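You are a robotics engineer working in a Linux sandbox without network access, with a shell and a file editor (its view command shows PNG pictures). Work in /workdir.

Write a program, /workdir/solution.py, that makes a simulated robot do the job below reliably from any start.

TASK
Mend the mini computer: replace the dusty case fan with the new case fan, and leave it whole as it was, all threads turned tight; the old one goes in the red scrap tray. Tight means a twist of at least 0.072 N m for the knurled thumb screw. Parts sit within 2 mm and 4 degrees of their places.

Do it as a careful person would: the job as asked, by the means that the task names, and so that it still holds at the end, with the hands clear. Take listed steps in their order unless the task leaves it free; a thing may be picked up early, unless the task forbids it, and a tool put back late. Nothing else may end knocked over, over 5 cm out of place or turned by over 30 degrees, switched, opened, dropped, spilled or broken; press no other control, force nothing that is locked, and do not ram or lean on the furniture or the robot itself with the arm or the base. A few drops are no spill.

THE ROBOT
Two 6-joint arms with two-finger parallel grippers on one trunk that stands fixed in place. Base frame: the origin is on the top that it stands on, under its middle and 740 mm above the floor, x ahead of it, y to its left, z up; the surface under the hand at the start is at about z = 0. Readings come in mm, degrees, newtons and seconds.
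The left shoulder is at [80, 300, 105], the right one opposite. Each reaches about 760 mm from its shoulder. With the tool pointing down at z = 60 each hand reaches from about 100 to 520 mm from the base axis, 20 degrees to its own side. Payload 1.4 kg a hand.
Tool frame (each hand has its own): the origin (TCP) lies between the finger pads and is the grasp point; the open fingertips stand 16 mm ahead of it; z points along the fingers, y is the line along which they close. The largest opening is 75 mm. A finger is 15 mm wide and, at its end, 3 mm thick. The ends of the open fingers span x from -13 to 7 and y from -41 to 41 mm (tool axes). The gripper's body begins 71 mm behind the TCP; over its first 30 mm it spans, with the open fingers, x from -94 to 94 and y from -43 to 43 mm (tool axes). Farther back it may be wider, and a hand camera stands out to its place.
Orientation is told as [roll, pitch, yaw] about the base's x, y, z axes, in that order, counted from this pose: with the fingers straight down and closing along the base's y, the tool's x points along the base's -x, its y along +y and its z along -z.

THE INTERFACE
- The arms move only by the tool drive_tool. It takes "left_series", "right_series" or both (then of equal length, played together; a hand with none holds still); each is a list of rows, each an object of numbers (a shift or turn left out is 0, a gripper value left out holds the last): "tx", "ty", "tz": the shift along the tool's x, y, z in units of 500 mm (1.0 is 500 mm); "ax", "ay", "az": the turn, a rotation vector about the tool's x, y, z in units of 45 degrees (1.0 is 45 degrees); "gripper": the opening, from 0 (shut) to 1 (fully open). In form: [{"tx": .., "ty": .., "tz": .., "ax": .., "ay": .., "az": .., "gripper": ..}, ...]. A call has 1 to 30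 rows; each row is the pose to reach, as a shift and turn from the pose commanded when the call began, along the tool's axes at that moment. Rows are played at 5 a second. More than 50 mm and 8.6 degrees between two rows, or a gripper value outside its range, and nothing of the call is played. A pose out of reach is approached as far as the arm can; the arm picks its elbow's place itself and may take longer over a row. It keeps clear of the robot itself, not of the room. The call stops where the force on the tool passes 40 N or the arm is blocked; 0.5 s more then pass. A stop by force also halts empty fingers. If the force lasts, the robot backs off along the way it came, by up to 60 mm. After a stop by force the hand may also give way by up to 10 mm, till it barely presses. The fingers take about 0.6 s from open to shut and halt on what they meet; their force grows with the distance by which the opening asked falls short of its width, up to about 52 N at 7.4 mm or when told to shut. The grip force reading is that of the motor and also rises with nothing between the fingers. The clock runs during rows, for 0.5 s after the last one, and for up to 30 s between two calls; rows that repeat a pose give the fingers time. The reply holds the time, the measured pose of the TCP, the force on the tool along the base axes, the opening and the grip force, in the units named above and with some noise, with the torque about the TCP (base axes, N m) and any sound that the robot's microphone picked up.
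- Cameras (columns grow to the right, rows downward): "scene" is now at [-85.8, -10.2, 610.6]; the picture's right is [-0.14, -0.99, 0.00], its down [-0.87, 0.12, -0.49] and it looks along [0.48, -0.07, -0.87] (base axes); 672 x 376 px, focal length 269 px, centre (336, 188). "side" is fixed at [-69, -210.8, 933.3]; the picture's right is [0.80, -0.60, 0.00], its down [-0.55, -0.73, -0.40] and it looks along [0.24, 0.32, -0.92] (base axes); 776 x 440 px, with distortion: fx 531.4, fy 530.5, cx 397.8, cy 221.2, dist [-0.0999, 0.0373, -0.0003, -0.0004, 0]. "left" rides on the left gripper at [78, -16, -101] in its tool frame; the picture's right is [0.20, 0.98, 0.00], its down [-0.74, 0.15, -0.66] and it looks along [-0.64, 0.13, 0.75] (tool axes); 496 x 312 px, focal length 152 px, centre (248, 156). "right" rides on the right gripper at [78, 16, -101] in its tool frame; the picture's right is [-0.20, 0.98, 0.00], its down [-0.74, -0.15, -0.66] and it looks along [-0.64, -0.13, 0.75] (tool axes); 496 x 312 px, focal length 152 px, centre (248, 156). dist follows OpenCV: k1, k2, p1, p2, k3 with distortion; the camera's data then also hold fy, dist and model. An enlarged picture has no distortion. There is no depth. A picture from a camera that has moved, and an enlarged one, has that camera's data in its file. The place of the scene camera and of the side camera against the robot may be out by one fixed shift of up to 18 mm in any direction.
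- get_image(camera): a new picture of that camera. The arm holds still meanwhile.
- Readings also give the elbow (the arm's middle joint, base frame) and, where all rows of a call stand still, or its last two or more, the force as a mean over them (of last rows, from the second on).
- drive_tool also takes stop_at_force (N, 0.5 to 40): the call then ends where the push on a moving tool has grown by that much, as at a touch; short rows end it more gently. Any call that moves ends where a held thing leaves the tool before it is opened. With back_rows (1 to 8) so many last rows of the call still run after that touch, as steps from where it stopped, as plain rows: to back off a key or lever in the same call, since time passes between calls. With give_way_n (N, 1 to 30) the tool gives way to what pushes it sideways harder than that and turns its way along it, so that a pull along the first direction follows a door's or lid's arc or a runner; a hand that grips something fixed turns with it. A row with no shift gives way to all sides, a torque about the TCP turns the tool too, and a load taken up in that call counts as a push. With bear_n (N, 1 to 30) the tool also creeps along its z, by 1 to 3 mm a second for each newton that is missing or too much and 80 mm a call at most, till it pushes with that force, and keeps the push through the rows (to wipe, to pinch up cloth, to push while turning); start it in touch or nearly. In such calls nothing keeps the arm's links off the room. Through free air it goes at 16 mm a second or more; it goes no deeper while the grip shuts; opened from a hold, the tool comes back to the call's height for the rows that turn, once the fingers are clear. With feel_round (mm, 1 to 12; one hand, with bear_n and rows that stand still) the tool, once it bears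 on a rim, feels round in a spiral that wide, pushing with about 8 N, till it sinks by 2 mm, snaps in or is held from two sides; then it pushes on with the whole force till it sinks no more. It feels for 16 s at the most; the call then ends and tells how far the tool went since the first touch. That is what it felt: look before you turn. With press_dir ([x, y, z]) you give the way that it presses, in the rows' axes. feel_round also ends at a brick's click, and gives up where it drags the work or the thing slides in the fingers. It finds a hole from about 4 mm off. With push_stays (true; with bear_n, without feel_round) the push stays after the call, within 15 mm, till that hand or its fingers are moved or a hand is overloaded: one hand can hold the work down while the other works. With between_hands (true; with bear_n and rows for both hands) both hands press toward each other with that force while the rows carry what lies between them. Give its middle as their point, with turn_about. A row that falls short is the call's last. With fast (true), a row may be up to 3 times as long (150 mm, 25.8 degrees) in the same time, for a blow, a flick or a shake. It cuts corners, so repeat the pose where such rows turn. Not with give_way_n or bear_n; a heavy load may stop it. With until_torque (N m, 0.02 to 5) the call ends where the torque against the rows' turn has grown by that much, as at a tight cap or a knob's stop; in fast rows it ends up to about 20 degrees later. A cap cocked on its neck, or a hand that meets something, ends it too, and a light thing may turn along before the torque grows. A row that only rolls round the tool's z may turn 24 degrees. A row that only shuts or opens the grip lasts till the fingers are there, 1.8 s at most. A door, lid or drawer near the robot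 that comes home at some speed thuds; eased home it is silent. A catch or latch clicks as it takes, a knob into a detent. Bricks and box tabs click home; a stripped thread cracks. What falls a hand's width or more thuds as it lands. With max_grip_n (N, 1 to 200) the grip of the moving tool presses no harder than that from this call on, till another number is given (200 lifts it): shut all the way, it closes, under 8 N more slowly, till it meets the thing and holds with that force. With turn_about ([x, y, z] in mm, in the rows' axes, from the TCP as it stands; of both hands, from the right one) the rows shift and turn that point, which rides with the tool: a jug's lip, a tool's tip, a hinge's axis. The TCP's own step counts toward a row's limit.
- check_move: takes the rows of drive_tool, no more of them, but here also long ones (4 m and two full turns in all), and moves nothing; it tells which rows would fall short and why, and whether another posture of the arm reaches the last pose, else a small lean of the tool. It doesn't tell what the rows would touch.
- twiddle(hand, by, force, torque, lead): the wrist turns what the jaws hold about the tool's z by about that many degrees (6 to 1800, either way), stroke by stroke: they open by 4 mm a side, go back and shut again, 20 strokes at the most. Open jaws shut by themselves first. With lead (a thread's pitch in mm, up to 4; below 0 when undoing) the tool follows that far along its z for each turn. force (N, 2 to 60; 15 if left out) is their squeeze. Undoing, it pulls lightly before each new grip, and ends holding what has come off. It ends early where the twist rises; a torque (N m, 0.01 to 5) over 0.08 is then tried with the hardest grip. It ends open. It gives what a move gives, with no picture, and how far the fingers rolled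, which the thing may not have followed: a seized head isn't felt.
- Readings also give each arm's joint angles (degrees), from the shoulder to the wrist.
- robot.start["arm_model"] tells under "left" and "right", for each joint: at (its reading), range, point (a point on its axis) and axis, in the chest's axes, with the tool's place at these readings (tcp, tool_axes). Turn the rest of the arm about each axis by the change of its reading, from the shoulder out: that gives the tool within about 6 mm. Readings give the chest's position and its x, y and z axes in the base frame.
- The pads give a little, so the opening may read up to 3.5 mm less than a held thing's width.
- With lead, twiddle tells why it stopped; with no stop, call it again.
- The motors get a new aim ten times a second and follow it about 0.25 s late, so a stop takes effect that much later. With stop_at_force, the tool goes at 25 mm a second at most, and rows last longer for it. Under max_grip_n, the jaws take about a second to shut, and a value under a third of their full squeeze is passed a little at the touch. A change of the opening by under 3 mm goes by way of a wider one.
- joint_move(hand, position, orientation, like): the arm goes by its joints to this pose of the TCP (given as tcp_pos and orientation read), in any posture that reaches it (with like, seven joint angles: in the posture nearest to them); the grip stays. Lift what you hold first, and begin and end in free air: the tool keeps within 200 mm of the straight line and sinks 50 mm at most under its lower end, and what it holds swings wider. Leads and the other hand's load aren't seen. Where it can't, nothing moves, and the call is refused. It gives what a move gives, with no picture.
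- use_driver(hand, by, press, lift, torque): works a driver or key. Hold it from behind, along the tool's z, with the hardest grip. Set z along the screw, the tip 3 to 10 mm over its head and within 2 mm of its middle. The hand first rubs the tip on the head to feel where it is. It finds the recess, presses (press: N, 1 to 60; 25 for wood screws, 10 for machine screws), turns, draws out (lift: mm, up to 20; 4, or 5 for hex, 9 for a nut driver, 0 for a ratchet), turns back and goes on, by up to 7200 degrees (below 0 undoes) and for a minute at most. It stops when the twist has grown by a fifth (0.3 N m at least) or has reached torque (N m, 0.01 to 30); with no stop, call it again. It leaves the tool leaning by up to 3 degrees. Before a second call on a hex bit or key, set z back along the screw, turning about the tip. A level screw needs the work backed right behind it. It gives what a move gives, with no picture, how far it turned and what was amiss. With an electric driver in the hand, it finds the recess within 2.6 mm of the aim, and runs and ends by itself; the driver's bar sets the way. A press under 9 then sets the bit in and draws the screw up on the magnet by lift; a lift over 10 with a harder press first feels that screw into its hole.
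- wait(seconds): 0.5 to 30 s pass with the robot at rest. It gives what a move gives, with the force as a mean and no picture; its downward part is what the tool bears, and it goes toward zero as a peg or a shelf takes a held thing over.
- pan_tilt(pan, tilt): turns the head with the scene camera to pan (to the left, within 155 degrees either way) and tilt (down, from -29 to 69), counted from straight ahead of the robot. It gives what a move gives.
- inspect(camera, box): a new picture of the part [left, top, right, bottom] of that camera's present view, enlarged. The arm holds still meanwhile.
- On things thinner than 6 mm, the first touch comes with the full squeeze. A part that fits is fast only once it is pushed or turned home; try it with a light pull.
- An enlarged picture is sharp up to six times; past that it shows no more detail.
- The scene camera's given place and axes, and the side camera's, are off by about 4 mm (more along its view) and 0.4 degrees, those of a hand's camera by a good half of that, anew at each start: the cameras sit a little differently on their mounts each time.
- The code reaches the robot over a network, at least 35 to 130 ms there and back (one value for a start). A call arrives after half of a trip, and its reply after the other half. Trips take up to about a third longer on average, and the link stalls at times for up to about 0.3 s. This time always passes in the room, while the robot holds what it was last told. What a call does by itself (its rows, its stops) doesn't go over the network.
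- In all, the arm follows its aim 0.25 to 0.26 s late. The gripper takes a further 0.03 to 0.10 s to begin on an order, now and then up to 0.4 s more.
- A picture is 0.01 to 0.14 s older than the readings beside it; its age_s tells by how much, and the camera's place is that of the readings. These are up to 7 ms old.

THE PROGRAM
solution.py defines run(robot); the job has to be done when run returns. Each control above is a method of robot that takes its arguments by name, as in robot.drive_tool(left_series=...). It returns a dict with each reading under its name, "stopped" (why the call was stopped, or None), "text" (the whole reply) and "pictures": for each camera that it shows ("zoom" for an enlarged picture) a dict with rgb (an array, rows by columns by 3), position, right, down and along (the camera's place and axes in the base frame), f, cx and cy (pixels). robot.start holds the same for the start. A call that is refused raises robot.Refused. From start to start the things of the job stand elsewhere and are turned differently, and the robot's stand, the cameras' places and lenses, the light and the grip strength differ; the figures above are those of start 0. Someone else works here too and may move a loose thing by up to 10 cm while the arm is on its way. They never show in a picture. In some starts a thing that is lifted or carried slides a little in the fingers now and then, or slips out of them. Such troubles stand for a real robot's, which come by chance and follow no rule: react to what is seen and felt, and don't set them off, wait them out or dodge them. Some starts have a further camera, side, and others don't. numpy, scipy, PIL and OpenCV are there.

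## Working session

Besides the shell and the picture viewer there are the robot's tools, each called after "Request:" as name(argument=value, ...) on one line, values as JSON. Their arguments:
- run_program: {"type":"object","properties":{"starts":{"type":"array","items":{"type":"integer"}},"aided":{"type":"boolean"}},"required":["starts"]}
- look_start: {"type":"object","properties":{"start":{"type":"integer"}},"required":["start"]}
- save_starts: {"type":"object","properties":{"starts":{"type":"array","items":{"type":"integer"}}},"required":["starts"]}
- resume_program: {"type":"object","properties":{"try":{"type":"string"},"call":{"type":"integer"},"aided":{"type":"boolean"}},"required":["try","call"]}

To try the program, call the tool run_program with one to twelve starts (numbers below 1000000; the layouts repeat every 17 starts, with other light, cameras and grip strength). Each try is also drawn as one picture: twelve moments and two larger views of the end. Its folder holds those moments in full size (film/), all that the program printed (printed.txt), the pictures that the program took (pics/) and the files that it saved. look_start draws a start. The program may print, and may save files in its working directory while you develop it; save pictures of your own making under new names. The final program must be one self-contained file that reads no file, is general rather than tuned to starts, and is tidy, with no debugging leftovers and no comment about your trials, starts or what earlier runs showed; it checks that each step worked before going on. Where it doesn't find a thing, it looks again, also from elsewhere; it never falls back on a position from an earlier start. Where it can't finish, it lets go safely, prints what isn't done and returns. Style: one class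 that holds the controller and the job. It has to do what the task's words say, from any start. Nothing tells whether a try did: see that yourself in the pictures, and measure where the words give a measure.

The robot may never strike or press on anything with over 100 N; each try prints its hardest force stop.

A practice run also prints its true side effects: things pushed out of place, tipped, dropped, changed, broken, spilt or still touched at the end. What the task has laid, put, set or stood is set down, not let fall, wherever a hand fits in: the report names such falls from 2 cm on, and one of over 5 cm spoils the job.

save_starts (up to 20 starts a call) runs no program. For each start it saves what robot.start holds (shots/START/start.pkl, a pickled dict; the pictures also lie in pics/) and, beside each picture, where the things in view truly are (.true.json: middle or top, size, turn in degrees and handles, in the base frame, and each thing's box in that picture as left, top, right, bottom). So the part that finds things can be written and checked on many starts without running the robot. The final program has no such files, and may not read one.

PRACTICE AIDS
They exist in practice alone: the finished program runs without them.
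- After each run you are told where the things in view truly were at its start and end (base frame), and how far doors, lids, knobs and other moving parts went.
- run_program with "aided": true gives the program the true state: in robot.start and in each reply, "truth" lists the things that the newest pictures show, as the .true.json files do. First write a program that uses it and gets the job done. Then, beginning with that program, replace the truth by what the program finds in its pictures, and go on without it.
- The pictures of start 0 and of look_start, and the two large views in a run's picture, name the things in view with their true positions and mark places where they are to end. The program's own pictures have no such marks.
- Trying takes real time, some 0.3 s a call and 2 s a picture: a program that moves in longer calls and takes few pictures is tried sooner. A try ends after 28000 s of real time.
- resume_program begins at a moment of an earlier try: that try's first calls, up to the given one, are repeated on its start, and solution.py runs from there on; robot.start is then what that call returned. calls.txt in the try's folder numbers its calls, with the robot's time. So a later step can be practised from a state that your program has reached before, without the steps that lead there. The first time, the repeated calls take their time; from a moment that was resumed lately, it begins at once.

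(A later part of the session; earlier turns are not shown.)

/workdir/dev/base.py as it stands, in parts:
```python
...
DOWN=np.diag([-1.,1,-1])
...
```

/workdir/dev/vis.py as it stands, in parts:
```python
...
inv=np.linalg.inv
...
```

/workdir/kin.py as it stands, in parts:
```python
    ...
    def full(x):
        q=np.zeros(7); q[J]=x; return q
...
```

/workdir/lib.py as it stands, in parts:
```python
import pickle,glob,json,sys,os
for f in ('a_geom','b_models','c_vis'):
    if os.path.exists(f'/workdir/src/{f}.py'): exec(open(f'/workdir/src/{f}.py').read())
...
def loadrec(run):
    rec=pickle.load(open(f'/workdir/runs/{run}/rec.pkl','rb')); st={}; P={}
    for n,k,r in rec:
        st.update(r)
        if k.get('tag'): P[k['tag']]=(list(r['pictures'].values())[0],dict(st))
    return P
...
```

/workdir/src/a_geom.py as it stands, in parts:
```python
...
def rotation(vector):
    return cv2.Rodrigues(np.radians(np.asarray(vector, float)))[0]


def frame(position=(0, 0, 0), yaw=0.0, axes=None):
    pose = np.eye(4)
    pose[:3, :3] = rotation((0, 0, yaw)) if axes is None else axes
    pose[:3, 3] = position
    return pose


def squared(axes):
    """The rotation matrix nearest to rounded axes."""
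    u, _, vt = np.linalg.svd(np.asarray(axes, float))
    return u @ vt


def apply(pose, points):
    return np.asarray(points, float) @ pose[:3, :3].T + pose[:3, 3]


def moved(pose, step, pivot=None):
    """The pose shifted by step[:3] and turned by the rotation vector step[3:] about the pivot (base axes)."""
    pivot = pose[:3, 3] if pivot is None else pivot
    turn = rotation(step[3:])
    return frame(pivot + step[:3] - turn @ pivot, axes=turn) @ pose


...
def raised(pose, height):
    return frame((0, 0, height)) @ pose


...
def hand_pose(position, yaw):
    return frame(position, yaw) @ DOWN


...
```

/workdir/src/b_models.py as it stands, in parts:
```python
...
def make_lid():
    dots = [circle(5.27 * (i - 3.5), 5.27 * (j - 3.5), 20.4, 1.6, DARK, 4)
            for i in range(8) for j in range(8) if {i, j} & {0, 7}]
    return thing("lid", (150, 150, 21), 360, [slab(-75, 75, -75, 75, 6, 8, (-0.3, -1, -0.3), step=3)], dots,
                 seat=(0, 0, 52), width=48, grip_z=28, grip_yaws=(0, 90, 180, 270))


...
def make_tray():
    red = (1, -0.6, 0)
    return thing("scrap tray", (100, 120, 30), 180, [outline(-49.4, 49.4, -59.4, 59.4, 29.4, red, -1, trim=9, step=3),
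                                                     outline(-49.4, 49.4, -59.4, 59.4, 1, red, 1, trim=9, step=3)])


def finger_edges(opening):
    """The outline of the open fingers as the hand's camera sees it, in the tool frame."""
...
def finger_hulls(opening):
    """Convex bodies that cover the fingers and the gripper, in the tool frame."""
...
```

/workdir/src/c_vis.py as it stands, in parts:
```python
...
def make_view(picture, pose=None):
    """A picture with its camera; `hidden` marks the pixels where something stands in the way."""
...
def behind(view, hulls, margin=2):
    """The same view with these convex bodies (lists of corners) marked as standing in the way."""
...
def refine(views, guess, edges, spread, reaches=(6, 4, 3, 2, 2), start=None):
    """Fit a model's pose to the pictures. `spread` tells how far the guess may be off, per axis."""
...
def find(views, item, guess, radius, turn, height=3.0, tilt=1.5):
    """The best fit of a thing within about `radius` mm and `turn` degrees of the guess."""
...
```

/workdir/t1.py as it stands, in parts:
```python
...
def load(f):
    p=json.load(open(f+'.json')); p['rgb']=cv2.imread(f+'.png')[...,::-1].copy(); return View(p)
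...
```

```bash
cd /workdir && sed -i 's/outline(-49.4, 49.4, -59.4, 59.4, 29.4/outline(-49, 49, -59, 59, 29.4/; s/outline(-49.4, 49.4, -59.4, 59.4, 1,/outline(-49, 49, -59, 59, 1,/' src/b_models.py && cat > src/d_arm.py <<'E'
# ---------------------------------------------------------------- the arms

JOINTS = [0, 1, 3, 4, 5, 6]    # the readings list one joint that these arms lack


def read_pose(readings, side):
    roll, pitch, yaw = readings[side + "_orientation"]
    axes = rotation((0, 0, yaw)) @ rotation((0, pitch, 0)) @ rotation((roll, 0, 0))
    return frame(readings[side + "_tcp_pos"], axes=axes) @ DOWN


def read_joints(readings, side):
    return np.array(readings[side + "_joint angles"], float)[JOINTS]


def make_arm(start, side):
    model = start["arm_model"][side]
    zero, limits, points, axes = (np.array(model[key], float)[JOINTS] for key in ("at", "range", "point", "axis"))
    chest = frame(start["chest position"], axes=squared(np.transpose(start["chest axes"])))
    return SimpleNamespace(side=side, outward=1 if side == "left" else -1, zero=zero, limits=limits, points=points,
                           axes=axes / norm(axes, axis=1, keepdims=True), chest=chest, base=apply(chest, points[0]),
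                           tool=frame(model["tcp"], axes=squared(np.transpose(model["tool_axes"]))),
                           aim=read_pose(start, side), mount=np.eye(4), held=None, in_hand=None)


def chain(arm, joints):
    """The tool's pose at these joint angles, and how one degree of each joint shifts and turns it."""
    pose, points, axes = arm.chest, [], []
    for point, axis, angle in zip(arm.points, arm.axes, joints - arm.zero):
        points.append(apply(pose, point))
        axes.append(pose[:3, :3] @ axis)
        turn = rotation(axis * angle)
        pose = pose @ frame(point - turn @ point, axes=turn)
    pose = pose @ arm.tool
    return pose, np.c_[np.radians(np.cross(axes, pose[:3, 3] - points)), axes].T


def solve(arm, goal, joints):
    """The joint angles, near the given ones, that bring the tool to the goal or as close as can be."""
    for _ in range(25):
        pose, slopes = chain(arm, joints)
        step = gap(pose, goal)
        if abs(step).max() < 0.01:
            break
        change = np.linalg.solve(slopes.T @ slopes + 1e-3 * np.eye(6), slopes.T @ step)
        joints = joints + change / max(1.0, abs(change).max() / 25)
    return joints


E
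sed -i "s/'c_vis')/'c_vis','d_arm')/" lib.py
cat > t12.py <<'E'
from lib import *
for run in ('004_start3','004_start10','004_start16'):
    rec=pickle.load(open(f'runs/{run}/rec.pkl','rb')); st=rec[0][2]; P=loadrec(run)
    for h in ('left','right'):
        arm=make_arm(st,h); e=np.array([gap(chain(arm,read_joints(r,h))[0],read_pose(r,h)) for n,k,r in rec if h+'_tcp_pos' in r]); print(run,h,e.mean(0),e.std(0))
        for n in [k for k in P if k.startswith(h) and k.split('_')[1] in ('f75','f50','a0','a4','a8')]:
            p,s=P[n]; v=make_view(p); v.pose=inv(read_pose(s,h))@v.pose; E=finger_edges(s[h+'_opening'])
            f=max((refine([v],np.eye(4),E,[3,3,3,.01,.01,.01],(14,10,7,5,3,2,2),frame((a,b,0))) for a in (-3,0,3) for b in (-2,0,2)),key=lambda f:f.hits); print('   ',n,round(v.f),s[h+'_opening'],f.pose[:3,3],round(f.share,2),np.sqrt(np.diag(f.doubt))[:3])
E
python3 t12.py
```

```text
004_start3 left [-0.06  0.04 -0.05 -0.05 -0.01 -0.  ] [0.17 0.13 0.22 0.06 0.04 0.04]
    left_f75 304 74.9 [ 2.4  -2.42 -0.16] 0.97 [0.13 0.07 0.31]
    left_f50 304 50.0 [ 2.33 -2.33 -0.35] 0.95 [0.19 0.07 0.42]
    left_a0 304 74.9 [ 1.27 -1.45  0.49] 0.82 [0.15 0.08 0.36]
    left_a4 304 74.9 [ 2.67 -1.8  -0.35] 0.78 [0.15 0.08 0.39]
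    left_a8 304 74.9 [ 1.72 -2.26 -0.56] 0.67 [0.18 0.08 0.4 ]
004_start3 right [-0.12  0.14 -0.02 -0.01  0.01  0.01] [0.18 0.18 0.16 0.04 0.05 0.03]
    right_f75 304 74.9 [-0.56 -2.17  2.86] 0.79 [0.15 0.09 0.36]
    right_f50 304 50.0 [-0.36 -1.82  2.9 ] 0.93 [0.2  0.09 0.46]
    right_a0 304 74.9 [ 0.34 -2.26  3.24] 0.5 [0.22 0.15 0.54]
    right_a4 304 74.9 [ 0.25 -1.42  1.48] 0.39 [0.28 0.16 0.74]
    right_a8 304 74.9 [-0.78 -1.38  3.38] 0.57 [0.22 0.16 0.56]
004_start10 left [ 0.07 -0.28 -0.07  0.01  0.05  0.  ] [0.18 0.2  0.19 0.03 0.06 0.04]
    left_f75 304 74.9 [ 0.18  0.25 -1.97] 0.9 [0.14 0.08 0.33]
    left_f50 304 50.0 [ 0.27  0.34 -2.15] 0.9 [0.21 0.09 0.47]
    left_a0 304 74.9 [ 0.54  1.01 -2.18] 0.79 [0.16 0.09 0.4 ]
    left_a4 304 74.9 [ 0.86  0.57 -2.39] 0.71 [0.18 0.1  0.51]
    left_a8 304 74.9 [ 0.35 -0.04 -3.05] 0.61 [0.21 0.09 0.4 ]
004_start10 right [ 0.21 -0.13 -0.12  0.    0.02 -0.02] [0.21 0.18 0.2  0.04 0.06 0.06]
    right_f75 304 74.9 [-0.46 -1.51  3.21] 0.82 [0.15 0.09 0.35]
    right_f50 304 50.0 [-0.29 -1.5   2.82] 0.88 [0.21 0.09 0.49]
    right_a0 304 74.9 [-0.81 -0.64  2.62] 0.62 [0.18 0.11 0.52]
    right_a4 304 74.9 [-0.25 -0.92  2.18] 0.37 [0.34 0.21 0.84]
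    right_a8 304 74.9 [-0.97 -1.11  3.42] 0.6 [0.23 0.16 0.57]
004_start16 left [-0.1  -0.19 -0.04  0.01 -0.01 -0.02] [0.22 0.2  0.26 0.03 0.03 0.05]
    left_f75 304 75.0 [ 1.27 -2.93  1.84] 0.97 [0.13 0.07 0.31]
    left_f50 304 50.1 [ 1.4  -2.94  1.51] 0.95 [0.2  0.08 0.45]
    left_a0 304 75.0 [ 1.17 -1.97  2.63] 0.81 [0.15 0.08 0.36]
    left_a4 304 75.0 [ 1.15 -3.15  1.72] 0.83 [0.15 0.08 0.38]
    left_a8 304 75.0 [ 1.33 -2.97  0.92] 0.65 [0.19 0.08 0.41]
004_start16 right [-0.03 -0.24 -0.18 -0.01 -0.   -0.02] [0.16 0.23 0.15 0.04 0.05 0.06]
    right_f75 304 75.0 [-3.13 -1.31  1.11] 0.75 [0.17 0.1  0.37]
    right_f50 304 50.1 [-3.27 -1.51  1.29] 0.79 [0.25 0.11 0.52]
    right_a0 304 75.0 [-2.49 -0.4   0.29] 0.7 [0.17 0.11 0.44]
    right_a4 304 75.0 [-2.77 -1.79 -0.46] 0.33 [0.36 0.22 0.87]
    right_a8 304 75.0 [-3.59 -0.35  2.34] 0.54 [0.28 0.19 0.62]
```

```bash
cd /workdir && cat > dev/e12.py <<'E'
import pickle
def run(robot):
    now=dict(robot.start); h='right'; arm=make_arm(now,h); lid=make_lid(); f=open('log.txt','w'); data=[]
    def log(*a): print(*a,file=f,flush=True)
    def rows(goal,v=25,av=8,hold=0):
        e=gap(arm.aim,goal); n=int(max(1,np.ceil(norm(e[:3])/v),np.ceil(norm(e[3:])/av))); out=[]
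        for i in list(range(1,n+1))+[n]*hold:
            x=gap(np.eye(4),inv(arm.aim)@moved(arm.aim,e*i/n))/[500,500,500,45,45,45]; out.append(dict(zip(('tx','ty','tz','ax','ay','az'),x.tolist())))
        return out
    def go(goal,**k):
        r=robot.drive_tool(right_series=rows(goal,**k)); now.update(r); arm.aim=goal; return r
    go(raised(arm.aim,10))
    G=hand_pose((260,-300,170),0); r=robot.joint_move(hand=h,position=[260,-300,170],orientation=[0,0,0]); now.update(r); arm.aim=G; log(r['text'])
    for p,y in (((150,-250,30),0),((150,-250,30),120),((40,-110,30),90),((700,0,30),0),((250,-100,100),30),((260,-300,170),170)):
        r=robot.check_move(right_series=rows(hand_pose(p,y),v=200,av=60)); log(p,y,{k:v for k,v in r.items()})
    v=make_view(robot.inspect(camera=h,box=[186,115,310,193])['pictures']['zoom']); v.pose=inv(read_pose(now,h))@v.pose; E=finger_edges(now[h+'_opening'])
    fit=max((refine([v],np.eye(4),E,[3,3,3,.01,.01,.01],(14,10,7,5,3,2,2),frame((a,b,0))) for a in (-3,0,3) for b in (-2,0,2)),key=lambda f:f.hits); log(fit.pose[:3,3],fit.share)
    mount=inv(fit.pose)@v.pose; L=frame((265,30,52)); dq=np.zeros(6)
    def look(tag,rad=5):
        nonlocal dq
        q=solve(arm,read_pose(now,h),read_joints(now,h)); T=chain(arm,q+dq)[0]
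        v=behind(make_view(robot.inspect(camera=h,box=[100,25,396,211])['pictures']['zoom'],T@mount),[apply(T,x) for x in finger_hulls(75)])
        fit=find([v],lid,L,rad,rad/3,rad/2,rad/5+1); qt=solve(arm,L@inv(fit.pose)@T,q); dq=qt-q
        data.append((tag,now['clock'],solve(arm,arm.aim,q),q,qt,fit.share,now[h+'_force'],np.sqrt(np.diag(fit.doubt))))
    B=hand_pose((265,20,105),50); go(hand_pose((260,-100,130),30)); go(B); look('first',25)
    rs=np.random.RandomState(1)
    for i in range(36):
        k=(12,3,1.5,1)[i%4]; e=rs.randn(6)*[k,k,k*.3,0,0,k*.6]
        go(moved(B if i%4==0 else arm.aim,e),v=25 if i<18 else max(.4,k/4)); look(f'm{k}')
        if i%6==0: now.update(robot.wait(seconds=2)); look('wait')
    pickle.dump((arm,data),open('data.pkl','wb'))
E
cat src/[a-d]*.py dev/e12.py > solution.py
```

```text
(no output)
```

Request:
run_program(starts=[3,10], aided=true)

```text
start 3: the program ran to its end; ended at 78 s after 96 calls; force stops 0; side effects: none; picture: runs/014_start3/film.png
truly, at the start (base frame, mm): new case fan middle [208.0, 189.0, 5.0], turned 86.0 degrees; mini computer lid middle [265.0, 30.0, 63.0], turned -90.0 degrees; knurled thumb screw middle [206.0, -29.0, 63.0], turned -90.0 degrees; scrap top [240.0, -170.0, 4.0], turned -90.0 degrees; green cross screwdriver middle [381.0, 385.0, 70.0], turned -90.0 degrees; screwdriver foot middle [380.0, 385.0, 20.0], turned -90.0 degrees; netbook blower middle [288.0, 380.0, 4.0], turned -90.0 degrees; red scrap tray middle [240.0, -170.0, 15.0], turned -90.0 degrees; screw rail middle [200.0, 365.0, 9.0], turned -90.0 degrees; flat netbook battery middle [290.0, 492.0, 17.0], turned 0.0 degrees; battery rest middle [290.0, 485.0, 6.0], turned 0.0 degrees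; leaflet middle [485.0, 26.0, 133.0], turned -94.0 degrees; mini computer middle [265.0, 30.0, 29.0], turned -90.0 degrees; black pack lid middle [345.0, -660.0, 14.0], turned -90.0 degrees; nickel contact plate middle [167.0, -590.0, 15.0], turned -90.0 degrees; green guard board middle [222.0, -650.0, 15.0], turned -90.0 degrees
truly, at the end (base frame, mm): new case fan middle [208.0, 189.0, 5.0], turned 86.0 degrees; mini computer lid middle [265.0, 30.0, 63.0], turned -90.0 degrees; knurled thumb screw middle [206.0, -29.0, 63.0], turned -90.0 degrees; scrap top [240.0, -170.0, 4.0], turned -90.0 degrees; mini computer middle [265.0, 30.0, 29.0], turned -90.0 degrees; green cross screwdriver middle [381.0, 385.0, 70.0], turned -90.0 degrees; screwdriver foot middle [380.0, 385.0, 20.0], turned -90.0 degrees; netbook blower middle [288.0, 380.0, 4.0], turned -90.0 degrees; leaflet middle [485.0, 26.0, 133.0], turned -94.0 degrees; silver cross screw middle [200.0, 323.0, 18.0], turned -90.0 degrees; red scrap tray middle [240.0, -170.0, 15.0], turned -90.0 degrees; silver cross screw middle [200.0, 351.0, 18.0], turned -90.0 degrees; silver cross screw middle [200.0, 379.0, 18.0], turned -90.0 degrees; screw rail middle [200.0, 365.0, 9.0], turned -90.0 degrees; flat netbook battery middle [290.0, 492.0, 17.0], turned 0.0 degrees; battery rest middle [290.0, 485.0, 6.0], turned 0.0 degrees

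start 10: the program ran to its end; ended at 78 s after 96 calls; force stops 0; side effects: none; picture: runs/014_start10/film.png
truly, at the start (base frame, mm): new case fan middle [224.0, 220.0, 5.0], turned -164.0 degrees; mini computer lid middle [265.0, 30.0, 63.0], turned -90.0 degrees; knurled thumb screw middle [206.0, -29.0, 63.0], turned -90.0 degrees; scrap top [240.0, -170.0, 4.0], turned -90.0 degrees; green cross screwdriver middle [381.0, 385.0, 70.0], turned -90.0 degrees; screwdriver foot middle [380.0, 385.0, 20.0], turned -90.0 degrees; netbook blower middle [288.0, 380.0, 4.0], turned -90.0 degrees; red scrap tray middle [240.0, -170.0, 15.0], turned -90.0 degrees; screw rail middle [200.0, 365.0, 9.0], turned -90.0 degrees; flat netbook battery middle [290.0, 492.0, 17.0], turned 0.0 degrees; battery rest middle [290.0, 485.0, 6.0], turned 0.0 degrees; leaflet middle [475.0, 15.0, 133.0], turned -93.0 degrees; mini computer middle [265.0, 30.0, 29.0], turned -90.0 degrees; black pack lid middle [345.0, -660.0, 14.0], turned -90.0 degrees; nickel contact plate middle [167.0, -590.0, 15.0], turned -90.0 degrees; green guard board middle [222.0, -650.0, 15.0], turned -90.0 degrees
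truly, at the end (base frame, mm): new case fan middle [224.0, 220.0, 5.0], turned -164.0 degrees; mini computer lid middle [265.0, 30.0, 63.0], turned -90.0 degrees; knurled thumb screw middle [206.0, -29.0, 63.0], turned -90.0 degrees; scrap top [240.0, -170.0, 4.0], turned -90.0 degrees; mini computer middle [265.0, 30.0, 29.0], turned -90.0 degrees; green cross screwdriver middle [381.0, 385.0, 70.0], turned -90.0 degrees; screwdriver foot middle [380.0, 385.0, 20.0], turned -90.0 degrees; leaflet middle [475.0, 15.0, 133.0], turned -93.0 degrees; netbook blower middle [288.0, 380.0, 4.0], turned -90.0 degrees; red scrap tray middle [240.0, -170.0, 15.0], turned -90.0 degrees; screw rail middle [200.0, 365.0, 9.0], turned -90.0 degrees; flat netbook battery middle [290.0, 492.0, 17.0], turned 0.0 degrees; battery rest middle [290.0, 485.0, 6.0], turned 0.0 degrees; leaflet middle [539.0, 700.0, 133.0], turned -90.0 degrees; blue netbook middle [285.0, 700.0, 13.0], turned -90.0 degrees
```

```bash
cd /workdir; cat runs/014_start3/log.txt | grep -v '^left\|^chest\|^head' | cut -c1-900; cat > t13.py <<'E'
from lib import *
arm,data=pickle.load(open(sys.argv[1]+'/data.pkl','rb')); p=data[0]; m=np.median([d[4]-d[3] for d in data],axis=0); print(m,data[5][7])
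for d in data:
    print(d[0].ljust(5),'dc',d[2]-p[2],'lag',d[2]-d[3],'play',d[4]-d[3]-m,round(d[5],2)); p=d
E
python3 t13.py runs/014_start3
```

```text
clock: 2.0
right_tcp_pos: [260.5, -298.7, 170.2]
right_orientation: [0.3, 0.1, -0.5]
right_force: [1.8, 0.3, 0.8]
right_wrist_torque: [0.07, -0.04, -0.02]
right_opening: 74.9
right_grip_force: 0.0
right_joint angles: [0.0, -5.2, 0.0, 99.2, 86.0, 89.7, 0.5]
right_elbow: [56.2, -300.2, 368.0]
(150, -250, 30) 0 {'stopped': None, 'text': 'every row is in reach', 'every row is in reach': '', 'truth': [{'name': 'new case fan', 'centre': [208.0, 189.0, 5.0], 'size': [50.0, 50.0, 10.0], 'yaw': 86.0, 'tilt': 0, 'foot_top_z': [0.0, 10.0]}, {'name': 'mini computer lid', 'centre': [265.0, 30.0, 63.0], 'size': [150.0, 150.0, 21.0], 'yaw': -90.0, 'tilt': 0, 'foot_top_z': [52.0, 73.0]}, {'name': 'knurled thumb screw', 'centre': [206.0, -29.0, 63.0], 'size': [17.0, 17.0, 26.0], 'yaw': -90.0, 'tilt': 0, 'foot_top_z': [50.0, 76.0]}, {'name': 'scrap', 'top': [240.0, -170.0, 4.0], 'size': [114.0, 94.0], 'yaw': -90.0}, {'name': 'green cross screwdriver', 'centre': [381.0, 385.0, 70.0], 'size': [21.0, 21.0, 128.0], 'yaw': -90.0, 'tilt': 1, 'foot_top_z': [6.0, 134.0]}, {'name': 'screwdriver foot', 'centre': [380.0, 385.0, 20.0], 'size': [60.0, 60.0, 39.0], 'yaw': -90.0, 'tilt': 0, 'foot_top_z': [
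(150, -250, 30) 120 {'stopped': None, 'text': "right hand would fall short: row 2 (row 2: the arm would meet the robot's body; short by 48.0 mm and 32.0 degrees; no clear posture reaches the last pose from here; it does with the tool turned by [-15.0, 26.0, 0.0] degrees about the base axes)", 'right hand would fall short': "row 2 (row 2: the arm would meet the robot's body; short by 48.0 mm and 32.0 degrees; no clear posture reaches the last pose from here; it does with the tool turned by [-15.0, 26.0, 0.0] degrees about the base axes)", 'truth': [{'name': 'new case fan', 'centre': [208.0, 189.0, 5.0], 'size': [50.0, 50.0, 10.0], 'yaw': 86.0, 'tilt': 0, 'foot_top_z': [0.0, 10.0]}, {'name': 'mini computer lid', 'centre': [265.0, 30.0, 63.0], 'size': [150.0, 150.0, 21.0], 'yaw': -90.0, 'tilt': 0, 'foot_top_z': [52.0, 73.0]}, {'name': 'knurled thumb screw', 'centre': [206.0, -29.0, 63.0], '
(40, -110, 30) 90 {'stopped': None, 'text': "right hand would fall short: row 2 (row 2: the arm would meet the robot's body; short by 30.0 mm and 8.0 degrees; no clear posture reaches the last pose from here; it does with the tool turned by [11.0, 11.0, 0.0] degrees about the base axes)", 'right hand would fall short': "row 2 (row 2: the arm would meet the robot's body; short by 30.0 mm and 8.0 degrees; no clear posture reaches the last pose from here; it does with the tool turned by [11.0, 11.0, 0.0] degrees about the base axes)", 'truth': [{'name': 'new case fan', 'centre': [208.0, 189.0, 5.0], 'size': [50.0, 50.0, 10.0], 'yaw': 86.0, 'tilt': 0, 'foot_top_z': [0.0, 10.0]}, {'name': 'mini computer lid', 'centre': [265.0, 30.0, 63.0], 'size': [150.0, 150.0, 21.0], 'yaw': -90.0, 'tilt': 0, 'foot_top_z': [52.0, 73.0]}, {'name': 'knurled thumb screw', 'centre': [206.0, -29.0, 63.0], 'size':
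(700, 0, 30) 0 {'stopped': None, 'text': 'right hand would fall short: row 2, 3 (row 2: joint 4 at its end (1 is at the shoulder); short by 133.0 mm and 0.0 degrees; no clear posture reaches the last pose from here)', 'right hand would fall short': 'row 2, 3 (row 2: joint 4 at its end (1 is at the shoulder); short by 133.0 mm and 0.0 degrees; no clear posture reaches the last pose from here)', 'truth': [{'name': 'new case fan', 'centre': [208.0, 189.0, 5.0], 'size': [50.0, 50.0, 10.0], 'yaw': 86.0, 'tilt': 0, 'foot_top_z': [0.0, 10.0]}, {'name': 'mini computer lid', 'centre': [265.0, 30.0, 63.0], 'size': [150.0, 150.0, 21.0], 'yaw': -90.0, 'tilt': 0, 'foot_top_z': [52.0, 73.0]}, {'name': 'knurled thumb screw', 'centre': [206.0, -29.0, 63.0], 'size': [17.0, 17.0, 26.0], 'yaw': -90.0, 'tilt': 0, 'foot_top_z': [50.0, 76.0]}, {'name': 'scrap', 'top': [240.0, -170.0, 4.0], 'size': [114.0, 94.
(250, -100, 100) 30 {'stopped': None, 'text': 'every row is in reach', 'every row is in reach': '', 'truth': [{'name': 'new case fan', 'centre': [208.0, 189.0, 5.0], 'size': [50.0, 50.0, 10.0], 'yaw': 86.0, 'tilt': 0, 'foot_top_z': [0.0, 10.0]}, {'name': 'mini computer lid', 'centre': [265.0, 30.0, 63.0], 'size': [150.0, 150.0, 21.0], 'yaw': -90.0, 'tilt': 0, 'foot_top_z': [52.0, 73.0]}, {'name': 'knurled thumb screw', 'centre': [206.0, -29.0, 63.0], 'size': [17.0, 17.0, 26.0], 'yaw': -90.0, 'tilt': 0, 'foot_top_z': [50.0, 76.0]}, {'name': 'scrap', 'top': [240.0, -170.0, 4.0], 'size': [114.0, 94.0], 'yaw': -90.0}, {'name': 'green cross screwdriver', 'centre': [381.0, 385.0, 70.0], 'size': [21.0, 21.0, 128.0], 'yaw': -90.0, 'tilt': 1, 'foot_top_z': [6.0, 134.0]}, {'name': 'screwdriver foot', 'centre': [380.0, 385.0, 20.0], 'size': [60.0, 60.0, 39.0], 'yaw': -90.0, 'tilt': 0, 'foot_top_z':
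(260, -300, 170) 170 {'stopped': None, 'text': 'right hand would fall short: row 3 (row 3: joint 4 at its end (1 is at the shoulder); short by 3.0 mm and 56.0 degrees; no clear posture reaches the last pose from here)', 'right hand would fall short': 'row 3 (row 3: joint 4 at its end (1 is at the shoulder); short by 3.0 mm and 56.0 degrees; no clear posture reaches the last pose from here)', 'truth': [{'name': 'new case fan', 'centre': [208.0, 189.0, 5.0], 'size': [50.0, 50.0, 10.0], 'yaw': 86.0, 'tilt': 0, 'foot_top_z': [0.0, 10.0]}, {'name': 'mini computer lid', 'centre': [265.0, 30.0, 63.0], 'size': [150.0, 150.0, 21.0], 'yaw': -90.0, 'tilt': 0, 'foot_top_z': [52.0, 73.0]}, {'name': 'knurled thumb screw', 'centre': [206.0, -29.0, 63.0], 'size': [17.0, 17.0, 26.0], 'yaw': -90.0, 'tilt': 0, 'foot_top_z': [50.0, 76.0]}, {'name': 'scrap', 'top': [240.0, -170.0, 4.0], 'size': [114.0, 94.0]
[ 0.74122604 -2.3627104   3.46165386] 0.7518940571247488
[ 0.18 -1.63  3.32 -2.98 -1.54  0.55] [0.1  0.08 0.16 0.18 0.18 0.11]
first dc [0. 0. 0. 0. 0. 0.] lag [ 0.26 -0.35  1.    0.38  0.17 -0.64] play [ 0.06  0.16 -0.32  0.3  -0.06 -0.09] 0.99
m12   dc [-4.38  0.69 -0.68 -0.01 -0.   12.19] lag [-0.24 -0.17  0.66 -0.56  0.13  0.93] play [ 0.07 -0.39  0.42 -0.26 -0.03  0.25] 0.96
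wait  dc [ 0. -0.  0.  0.  0.  0.] lag [-0.16 -0.18  0.66 -0.54  0.13  0.41] play [ 0.11 -0.38  0.39 -0.25 -0.02 -0.06] 0.97
m3    dc [-1.1   0.15 -0.31  0.16 -0.    2.61] lag [-0.08  0.08  0.03 -0.35  0.2   1.  ] play [ 0.09 -0.23  0.26 -0.19  0.06  0.16] 0.95
m1.5  dc [-0.07 -0.27  0.32 -0.05  0.    0.72] lag [-0.15 -0.14  0.28 -0.33  0.07  0.42] play [ 0.09 -0.2   0.23 -0.13 -0.04 -0.01] 0.95
m1    dc [ 0.07  0.15 -0.17  0.02  0.   -0.23] lag [-0.13 -0.04  0.07 -0.3   0.11  0.04] play [ 0.03 -0.28  0.34 -0.25 -0.02 -0.07] 0.96
m12   dc [  4.05  -0.88   1.2   -0.31   0.01 -20.53] lag [ 0.11 -0.3  -0.03 -0.16  0.13 -1.4 ] play [-0.1   0.16 -0.2   0.14  0.01 -0.41] 0.89
m3    dc [ 0.14 -0.63  1.15 -0.52 -0.    0.16] lag [ 0.13 -0.23 -0.12 -0.14  0.12 -0.37] play [-0.19  0.19 -0.24  0.14 -0.02  0.  ] 0.9
m1.5  dc [ 0.13 -0.18  0.11  0.06 -0.    0.93] lag [ 0.12 -0.02 -0.46  0.18  0.11  0.52] play [-0.14  0.16 -0.27  0.2  -0.    0.04] 0.9
wait  dc [ 0.  0. -0.  0.  0.  0.] lag [ 0.12 -0.07 -0.16  0.13  0.1   0.32] play [-0.13  0.12 -0.24  0.17 -0.01 -0.03] 0.9
m1    dc [ 0.35  0.29 -0.46  0.17 -0.   -0.91] lag [ 0.13  0.13 -0.05  0.22  0.19 -0.43] play [-0.13  0.05 -0.23  0.11  0.08  0.04] 0.9
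m12   dc [ 0.95  2.68 -4.66  1.97  0.01  7.72] lag [-0.    0.65 -0.75  0.72  0.13  1.61] play [-0.14 -0.07  0.08  0.09 -0.04  0.59] 0.99
m3    dc [ 0.35  0.43 -0.88  0.46 -0.01 -1.24] lag [-0.02  0.45 -0.28  0.35  0.12 -0.8 ] play [-0.13 -0.22  0.35 -0.2  -0.03  0.04] 0.99
m1.5  dc [ 0.25  0.3  -0.55  0.25  0.    0.32] lag [-0.01  0.56 -0.6   0.46  0.14 -0.42] play [-0.14 -0.24  0.38 -0.29  0.01  0.11] 0.99
m1    dc [-0.05  0.61 -1.16  0.55  0.    0.25] lag [ 0.02  0.5  -0.48  0.5   0.12 -0.19] play [-0.06 -0.24  0.4  -0.22  0.    0.09] 0.99
m12   dc [ 0.46 -0.26  0.8  -0.53 -0.   -6.79] lag [ 0.    0.17  0.17 -0.04  0.08 -1.56] play [-0.17 -0.1   0.17 -0.1  -0.05 -0.53] 0.96
wait  dc [ 0.   -0.01  0.01 -0.01  0.    0.  ] lag [-0.03  0.24 -0.16  0.02  0.1  -0.59] play [-0.16  0.01  0.06 -0.01 -0.05  0.08] 0.96
m3    dc [ 0.16  0.72 -1.15  0.43  0.   -0.58] lag [ 0.13  0.75 -0.92  0.38  0.19 -0.77] play [-0.15 -0.06  0.11 -0.07  0.06 -0.06] 0.95
m1.5  dc [ 0.08  0.09 -0.08 -0.01 -0.   -0.93] lag [ 0.12  0.16  0.03  0.01  0.1  -0.7 ] play [-0.1  -0.26  0.47 -0.28 -0.03 -0.01] 0.95
m1    dc [-0.12  0.25 -0.39  0.14  0.   -0.16] lag [ 0.1   0.17 -0.05  0.08  0.1  -0.56] play [ 0.01 -0.2   0.37 -0.22 -0.01  0.04] 0.94
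m12   dc [ 0.15 -4.61  8.17 -3.56  0.   -0.91] lag [ 0.15  0.16 -0.59 -0.57  0.2  -0.57] play [-0.09  0.21 -0.15 -0.24  0.09  0.08] 0.96
m3    dc [-0.19  0.58 -0.71  0.12  0.    1.53] lag [-0.    0.51 -0.56  0.34  0.1   0.5 ] play [-0.05  0.2  -0.39  0.22 -0.    0.01] 0.95
m1.5  dc [-0.03 -0.06  0.24 -0.18 -0.    0.74] lag [0.04 0.06 0.01 0.02 0.1  0.71] play [ 0.03  0.01 -0.12  0.04  0.   -0.  ] 0.95
wait  dc [-0.  0. -0.  0. -0. -0.] lag [0.03 0.04 0.02 0.03 0.1  0.7 ] play [ 0.    0.01 -0.13  0.06 -0.03 -0.03] 0.95
m1    dc [-0.11 -0.26  0.42 -0.16 -0.   -0.35] lag [-0.05 -0.18  0.39 -0.11  0.1   0.38] play [ 0.04  0.08 -0.21  0.11 -0.01  0.03] 0.95
m12   dc [-0.83 -1.82  0.98  0.84 -0.   -3.15] lag [-0.09 -0.3   0.12  0.37  0.1  -0.69] play [ 0.23  0.23 -0.35  0.19  0.02  0.07] 0.92
m3    dc [-0.6   0.97 -1.28  0.32  0.    0.49] lag [-0.12  0.06  0.02  0.11  0.11  0.17] play [ 0.22  0.14 -0.32  0.09  0.05  0.1 ] 0.9
m1.5  dc [ 0.16 -0.08  0.05  0.03  0.    1.19] lag [ 0.12  0.05 -0.24  0.28  0.1   0.74] play [ 0.2   0.23 -0.36  0.26  0.03 -0.07] 0.91
m1    dc [-0.04  0.13 -0.2   0.07  0.   -0.49] lag [ 0.    0.13 -0.04  0.31  0.11  0.27] play [ 0.12  0.14 -0.36  0.18  0.04  0.  ] 0.9
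m12   dc [ 0.12  2.52 -3.26  0.74  0.    2.44] lag [-0.06  0.27 -0.22  0.34  0.09  0.62] play [-0.07  0.01 -0.08  0.07  0.01  0.06] 0.91
wait  dc [-0.  0. -0.  0. -0. -0.] lag [-0.06  0.2  -0.1   0.21  0.1   0.53] play [-0.07  0.03 -0.13  0.06 -0.   -0.02] 0.91
m3    dc [-0.46 -1.89  2.84 -0.95 -0.   -0.28] lag [-0.11 -0.07 -0.39 -0.14  0.11  0.26] play [ 0.17  0.22 -0.29  0.18  0.03  0.03] 0.92
m1.5  dc [-0.09 -0.08  0.13 -0.05 -0.    0.81] lag [-0.13 -0.1  -0.44  0.04  0.11  0.63] play [ 0.19  0.17 -0.2   0.1   0.01 -0.  ] 0.92
m1    dc [-0.04 -0.02  0.    0.02  0.   -0.16] lag [-0.16 -0.03 -0.54  0.17  0.11  0.37] play [ 0.19  0.23 -0.27  0.18  0.02 -0.05] 0.92
m12   dc [-4.22 -0.47  1.6  -1.13 -0.    1.53] lag [-0.08  0.17 -0.29  0.12  0.1   0.71] play [ 0.05  0.   -0.54  0.15  0.03  0.05] 0.88
m3    dc [-0.13 -0.11 -0.1   0.21 -0.    0.44] lag [-0.07 -0.11 -0.16  0.09  0.11  0.6 ] play [ 0.11 -0.17  0.06 -0.01  0.02 -0.03] 0.89
m1.5  dc [ 0.19 -0.23  0.31 -0.08 -0.    0.74] lag [ 0.1  -0.24 -0.12 -0.03  0.12  0.72] play [ 0.   -0.05  0.    0.    0.02 -0.03] 0.9
wait  dc [ 0.  0. -0.  0. -0.  0.] lag [ 0.11 -0.22 -0.13 -0.04  0.12  0.73] play [ 0.02 -0.06  0.   -0.01  0.04 -0.01] 0.88
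m1    dc [-0.02  0.16 -0.27  0.11  0.   -0.24] lag [ 0.12 -0.17  0.13  0.04  0.1   0.42] play [ 0.03 -0.18  0.07 -0.06  0.01 -0.08] 0.89
m12   dc [  3.64   8.92 -15.54   6.62  -0.    -2.08] lag [ 0.16  0.63 -0.75  0.62  0.17 -0.36] play [-0.2  -0.69  1.28 -0.63  0.05 -0.03] 0.96
m3    dc [ 0.32  1.49 -2.51  1.02  0.   -3.2 ] lag [-0.01  0.91 -1.44  1.13  0.1  -0.76] play [-0.19 -0.69  1.34 -0.74 -0.    0.03] 0.94
m1.5  dc [ 0.19 -1.32  2.48 -1.15  0.   -1.57] lag [ 0.04 -0.18 -0.16  0.14  0.1  -0.66] play [-0.23 -0.44  1.06 -0.55 -0.01 -0.03] 0.94
m1    dc [-0.01 -0.45  0.7  -0.25 -0.   -0.54] lag [ 0.05 -0.47  0.44 -0.16  0.09 -0.58] play [-0.21 -0.4   1.01 -0.59 -0.04  0.03] 0.94
```

```bash
cd /workdir && cat > dev/e12.py <<'E'
import pickle
def run(robot):
    now=dict(robot.start); lid=make_lid(); f=open('log.txt','w'); out={}
    def log(*a): print(*a,file=f,flush=True)
    def rows(goal,v=25,av=8,hold=5):
        e=gap(arm.aim,goal); n=int(max(1,np.ceil(norm(e[:3])/v),np.ceil(norm(e[3:])/av))); out=[]
        for i in list(range(1,n+1))+[n]*hold:
            x=gap(np.eye(4),inv(arm.aim)@moved(arm.aim,e*i/n))/[500,500,500,45,45,45]; out.append(dict(zip(('tx','ty','tz','ax','ay','az'),x.tolist())))
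        return out
    def go(goal,**k):
        r=robot.drive_tool(**{h+'_series':rows(goal,**k)}); now.update(r); arm.aim=goal; return r
    def look(tag,rad=5):
        nonlocal dq
        q=solve(arm,read_pose(now,h),read_joints(now,h)); T=chain(arm,q+dq)[0]
        v=behind(make_view(robot.inspect(camera=h,box=[100,25,396,211])['pictures']['zoom'],T@mount),[apply(T,x) for x in finger_hulls(75)])
        fit=find([v],lid,L,rad,rad/3,rad/2,rad/5+1); qt=solve(arm,L@inv(fit.pose)@T,q); dq=qt-q
        data.append((tag,now['clock'],solve(arm,arm.aim,q),q,qt,fit.share,now[h+'_mean force'],np.sqrt(np.diag(fit.doubt))))
    for h,sg in (('right',-1),('left',1)):
        arm=make_arm(now,h); data=[]
        go(hand_pose((*arm.aim[:2,3],172),0)@frame(axes=rotation((0,-12,0))))
        go(hand_pose((260,sg*290,170),0)); go(hand_pose((200,sg*160,150),-sg*45))
        G=hand_pose((130,sg*120,130),-sg*70); r=robot.joint_move(hand=h,position=G[:3,3].tolist(),orientation=[0,0,-sg*70]); now.update(r); arm.aim=G; go(G)
        v=make_view(robot.inspect(camera=h,box=[186,115,310,193])['pictures']['zoom']); v.pose=inv(read_pose(now,h))@v.pose; E=finger_edges(now[h+'_opening'])
        fit=max((refine([v],np.eye(4),E,[3,3,3,.01,.01,.01],(14,10,7,5,3,2,2),frame((a,b,0))) for a in (-3,0,3) for b in (-2,0,2)),key=lambda f:f.hits); log(fit.pose[:3,3],fit.share)
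        mount=inv(fit.pose)@v.pose; L=frame((265,30,52)); dq=np.zeros(6)
        B=hand_pose((235,30+sg*30,115),-sg*55); go(B); look('first',25)
        rs=np.random.RandomState(1)
        for i in range(60):
            k=(14,3,1.5,1,1)[i%5]; e=rs.randn(6)*[k,k,min(k,3.5),k*.2,k*.2,k*.4]
            if i%5==0: e[5]*=7
            go(moved(B if i%5==0 else arm.aim,e)); look(f'm{k}',9 if i%5==0 else 5)
        go(hand_pose((220,sg*220,150),-sg*20)); out[h]=(arm,data)
    pickle.dump(out,open('data.pkl','wb'))
E
cat src/[a-d]*.py dev/e12.py > solution.py
```

```text
(no output)
```

Request:
run_program(starts=[3,10], aided=true)

```text
start 3: the program ran to its end; ended at 309 s after 258 calls; force stops 0; side effects: none; picture: runs/015_start3/film.png
truly, at the start (base frame, mm): new case fan middle [208.0, 189.0, 5.0], turned 86.0 degrees; mini computer lid middle [265.0, 30.0, 63.0], turned -90.0 degrees; knurled thumb screw middle [206.0, -29.0, 63.0], turned -90.0 degrees; scrap top [240.0, -170.0, 4.0], turned -90.0 degrees; green cross screwdriver middle [381.0, 385.0, 70.0], turned -90.0 degrees; screwdriver foot middle [380.0, 385.0, 20.0], turned -90.0 degrees; netbook blower middle [288.0, 380.0, 4.0], turned -90.0 degrees; red scrap tray middle [240.0, -170.0, 15.0], turned -90.0 degrees; screw rail middle [200.0, 365.0, 9.0], turned -90.0 degrees; flat netbook battery middle [290.0, 492.0, 17.0], turned 0.0 degrees; battery rest middle [290.0, 485.0, 6.0], turned 0.0 degrees; leaflet middle [485.0, 26.0, 133.0], turned -94.0 degrees; mini computer middle [265.0, 30.0, 29.0], turned -90.0 degrees; black pack lid middle [345.0, -660.0, 14.0], turned -90.0 degrees; nickel contact plate middle [167.0, -590.0, 15.0], turned -90.0 degrees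; green guard board middle [222.0, -650.0, 15.0], turned -90.0 degrees
truly, at the end (base frame, mm): new case fan middle [208.0, 189.0, 5.0], turned 86.0 degrees; mini computer lid middle [265.0, 30.0, 63.0], turned -90.0 degrees; knurled thumb screw middle [206.0, -29.0, 63.0], turned -90.0 degrees; scrap top [240.0, -170.0, 4.0], turned -90.0 degrees; red scrap tray middle [240.0, -170.0, 15.0], turned -90.0 degrees; screw rail middle [200.0, 365.0, 9.0], turned -90.0 degrees; netbook blower middle [288.0, 380.0, 4.0], turned -90.0 degrees; mini computer middle [265.0, 30.0, 29.0], turned -90.0 degrees; green cross screwdriver middle [381.0, 385.0, 70.0], turned -90.0 degrees; screwdriver foot middle [380.0, 385.0, 20.0], turned -90.0 degrees; flat netbook battery middle [290.0, 492.0, 17.0], turned 0.0 degrees; battery rest middle [290.0, 485.0, 6.0], turned 0.0 degrees; leaflet middle [485.0, 26.0, 133.0], turned -94.0 degrees; nickel contact plate middle [167.0, -590.0, 15.0], turned -90.0 degrees; nickel contact plate middle [167.0, -630.0, 15.0], turned -90.0 degrees

start 10: the program ran to its end; ended at 309 s after 258 calls; force stops 0; side effects: none; picture: runs/015_start10/film.png
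truly, at the start (base frame, mm): new case fan middle [224.0, 220.0, 5.0], turned -164.0 degrees; mini computer lid middle [265.0, 30.0, 63.0], turned -90.0 degrees; knurled thumb screw middle [206.0, -29.0, 63.0], turned -90.0 degrees; scrap top [240.0, -170.0, 4.0], turned -90.0 degrees; green cross screwdriver middle [381.0, 385.0, 70.0], turned -90.0 degrees; screwdriver foot middle [380.0, 385.0, 20.0], turned -90.0 degrees; netbook blower middle [288.0, 380.0, 4.0], turned -90.0 degrees; red scrap tray middle [240.0, -170.0, 15.0], turned -90.0 degrees; screw rail middle [200.0, 365.0, 9.0], turned -90.0 degrees; flat netbook battery middle [290.0, 492.0, 17.0], turned 0.0 degrees; battery rest middle [290.0, 485.0, 6.0], turned 0.0 degrees; leaflet middle [475.0, 15.0, 133.0], turned -93.0 degrees; mini computer middle [265.0, 30.0, 29.0], turned -90.0 degrees; black pack lid middle [345.0, -660.0, 14.0], turned -90.0 degrees; nickel contact plate middle [167.0, -590.0, 15.0], turned -90.0 degrees; green guard board middle [222.0, -650.0, 15.0], turned -90.0 degrees
truly, at the end (base frame, mm): new case fan middle [224.0, 220.0, 5.0], turned -164.0 degrees; mini computer lid middle [265.0, 30.0, 63.0], turned -90.0 degrees; knurled thumb screw middle [206.0, -29.0, 63.0], turned -90.0 degrees; scrap top [240.0, -170.0, 4.0], turned -90.0 degrees; red scrap tray middle [240.0, -170.0, 15.0], turned -90.0 degrees; screw rail middle [200.0, 365.0, 9.0], turned -90.0 degrees; netbook blower middle [288.0, 380.0, 4.0], turned -90.0 degrees; mini computer middle [265.0, 30.0, 29.0], turned -90.0 degrees; green cross screwdriver middle [381.0, 385.0, 70.0], turned -90.0 degrees; screwdriver foot middle [380.0, 385.0, 20.0], turned -90.0 degrees; flat netbook battery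 middle [290.0, 492.0, 17.0], turned 0.0 degrees; battery rest middle [290.0, 485.0, 6.0], turned 0.0 degrees; leaflet middle [475.0, 15.0, 133.0], turned -93.0 degrees; nickel contact plate middle [167.0, -590.0, 15.0], turned -90.0 degrees; nickel contact plate middle [167.0, -630.0, 15.0], turned -90.0 degrees
```

```bash
cd /workdir; cat runs/015_start*/log.txt; cat > t13.py <<'E'
from lib import *
from scipy.optimize import least_squares
def hyst(x,b):
    y=x.copy()
    for i in range(1,len(x)): y[i]=np.clip(y[i-1],x[i]-abs(b),x[i]+abs(b))
    return y
for run in glob.glob('runs/015*'):
  for h,(arm,data) in pickle.load(open(run+'/data.pkl','rb')).items():
    c,q,t=(np.array([d[k] for d in data]) for k in (2,3,4)); J=np.array([chain(arm,x)[1] for x in q]); print(run,h,min(d[5] for d in data),np.median(t-q,axis=0))
    for name,a,b in (('cmd>read',c,q),('read>true',q,t),('cmd>true',c,t)):
        def res(p):
            e=np.einsum('nij,nj->ni',J,hyst(a,p)-b)[1:]
            X=np.c_[np.ones(len(e)),(a-a.mean(0))[1:,[0,1,2]],np.cos(np.radians(a[1:,5])),np.sin(np.radians(a[1:,5]))]
            return e-X@np.linalg.lstsq(X,e,rcond=None)[0]
        r=least_squares(lambda p:(res(p)*[1,1,1,2,2,2]).ravel(),np.full(6,.2)); print('  ',name.ljust(9),abs(r.x),'rms',res(np.zeros(6)).std(0),'->',res(r.x).std(0),(hyst(a,r.x)-b).mean(0) if name=='cmd>read' else '')
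E
python3 t13.py
```

```text
[ 0.08309437 -0.74500692  3.88333208] 0.8939010506003225
[ 0.48079007  0.3681237  -1.86753917] 0.8304588236169467
[ 0.3528076  -1.41387421  3.22655424] 0.727126567366598
[ 2.14800492 -2.10325539  0.02608481] 0.8374248722008245
runs/015_start10 right 0.9637825781651906 [ 1.31 -0.5   1.53 -1.65  2.69  3.12]
   cmd>read  [0.08 0.22 0.15 0.33 0.46 0.51] rms [0.73 1.03 0.84 0.34 0.25 0.34] -> [0.51 0.64 0.49 0.16 0.11 0.11] [-0.03 -0.06 -0.04  0.02  0.04 -0.04]
   read>true [0.14 0.05 0.01 0.04 0.05 0.03] rms [0.5  0.36 0.29 0.1  0.1  0.12] -> [0.2  0.2  0.26 0.07 0.09 0.05] 
   cmd>true  [0.19 0.25 0.15 0.37 0.46 0.51] rms [0.79 1.24 0.98 0.41 0.29 0.38] -> [0.5  0.7  0.53 0.21 0.14 0.1 ] 
runs/015_start10 left 0.7674458531794407 [ 1.15  0.4   0.4  -0.59  2.1  -1.18]
   cmd>read  [0.06 0.25 0.13 0.33 0.42 0.55] rms [0.85 0.91 0.68 0.3  0.24 0.45] -> [0.49 0.63 0.55 0.13 0.12 0.14] [-0.02 -0.08  0.03 -0.03 -0.    0.02]
   read>true [0.16 0.08 0.02 0.06 0.07 0.08] rms [0.52 0.43 0.53 0.11 0.2  0.14] -> [0.23 0.32 0.47 0.09 0.19 0.06] 
   cmd>true  [0.22 0.3  0.13 0.34 0.47 0.63] rms [1.13 0.95 1.02 0.38 0.37 0.5 ] -> [0.51 0.67 0.83 0.19 0.23 0.15] 
runs/015_start3 right 0.9049706688709649 [ 0.4  -1.47  2.59 -2.69 -1.42  0.75]
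   cmd>read  [0.04 0.17 0.08 0.26 0.38 0.37] rms [0.76 1.01 0.8  0.35 0.24 0.34] -> [0.64 0.66 0.66 0.15 0.13 0.14] [ 0.02 -0.04 -0.02 -0.02 -0.01  0.1 ]
   read>true [0.15 0.06 0.03 0.06 0.09 0.02] rms [0.55 0.46 0.26 0.1  0.09 0.13] -> [0.21 0.22 0.19 0.06 0.07 0.09] 
   cmd>true  [0.15 0.22 0.11 0.32 0.45 0.43] rms [0.86 1.3  1.   0.43 0.29 0.39] -> [0.71 0.82 0.72 0.17 0.14 0.15] 
runs/015_start3 left 0.6979072154848542 [ 0.73  0.64  0.2  -0.11  1.74 -0.12]
   cmd>read  [0.06 0.19 0.09 0.26 0.49 0.46] rms [0.97 0.9  0.67 0.35 0.27 0.37] -> [0.51 0.62 0.53 0.15 0.11 0.14] [ 0.02 -0.04 -0.02  0.02 -0.02  0.01]
   read>true [0.12 0.04 0.02 0.06 0.1  0.06] rms [0.46 0.38 0.35 0.11 0.17 0.11] -> [0.25 0.27 0.33 0.1  0.16 0.08] 
   cmd>true  [0.21 0.22 0.09 0.3  0.6  0.52] rms [1.23 1.11 0.84 0.39 0.32 0.41] -> [0.49 0.71 0.64 0.2  0.18 0.16] 
```

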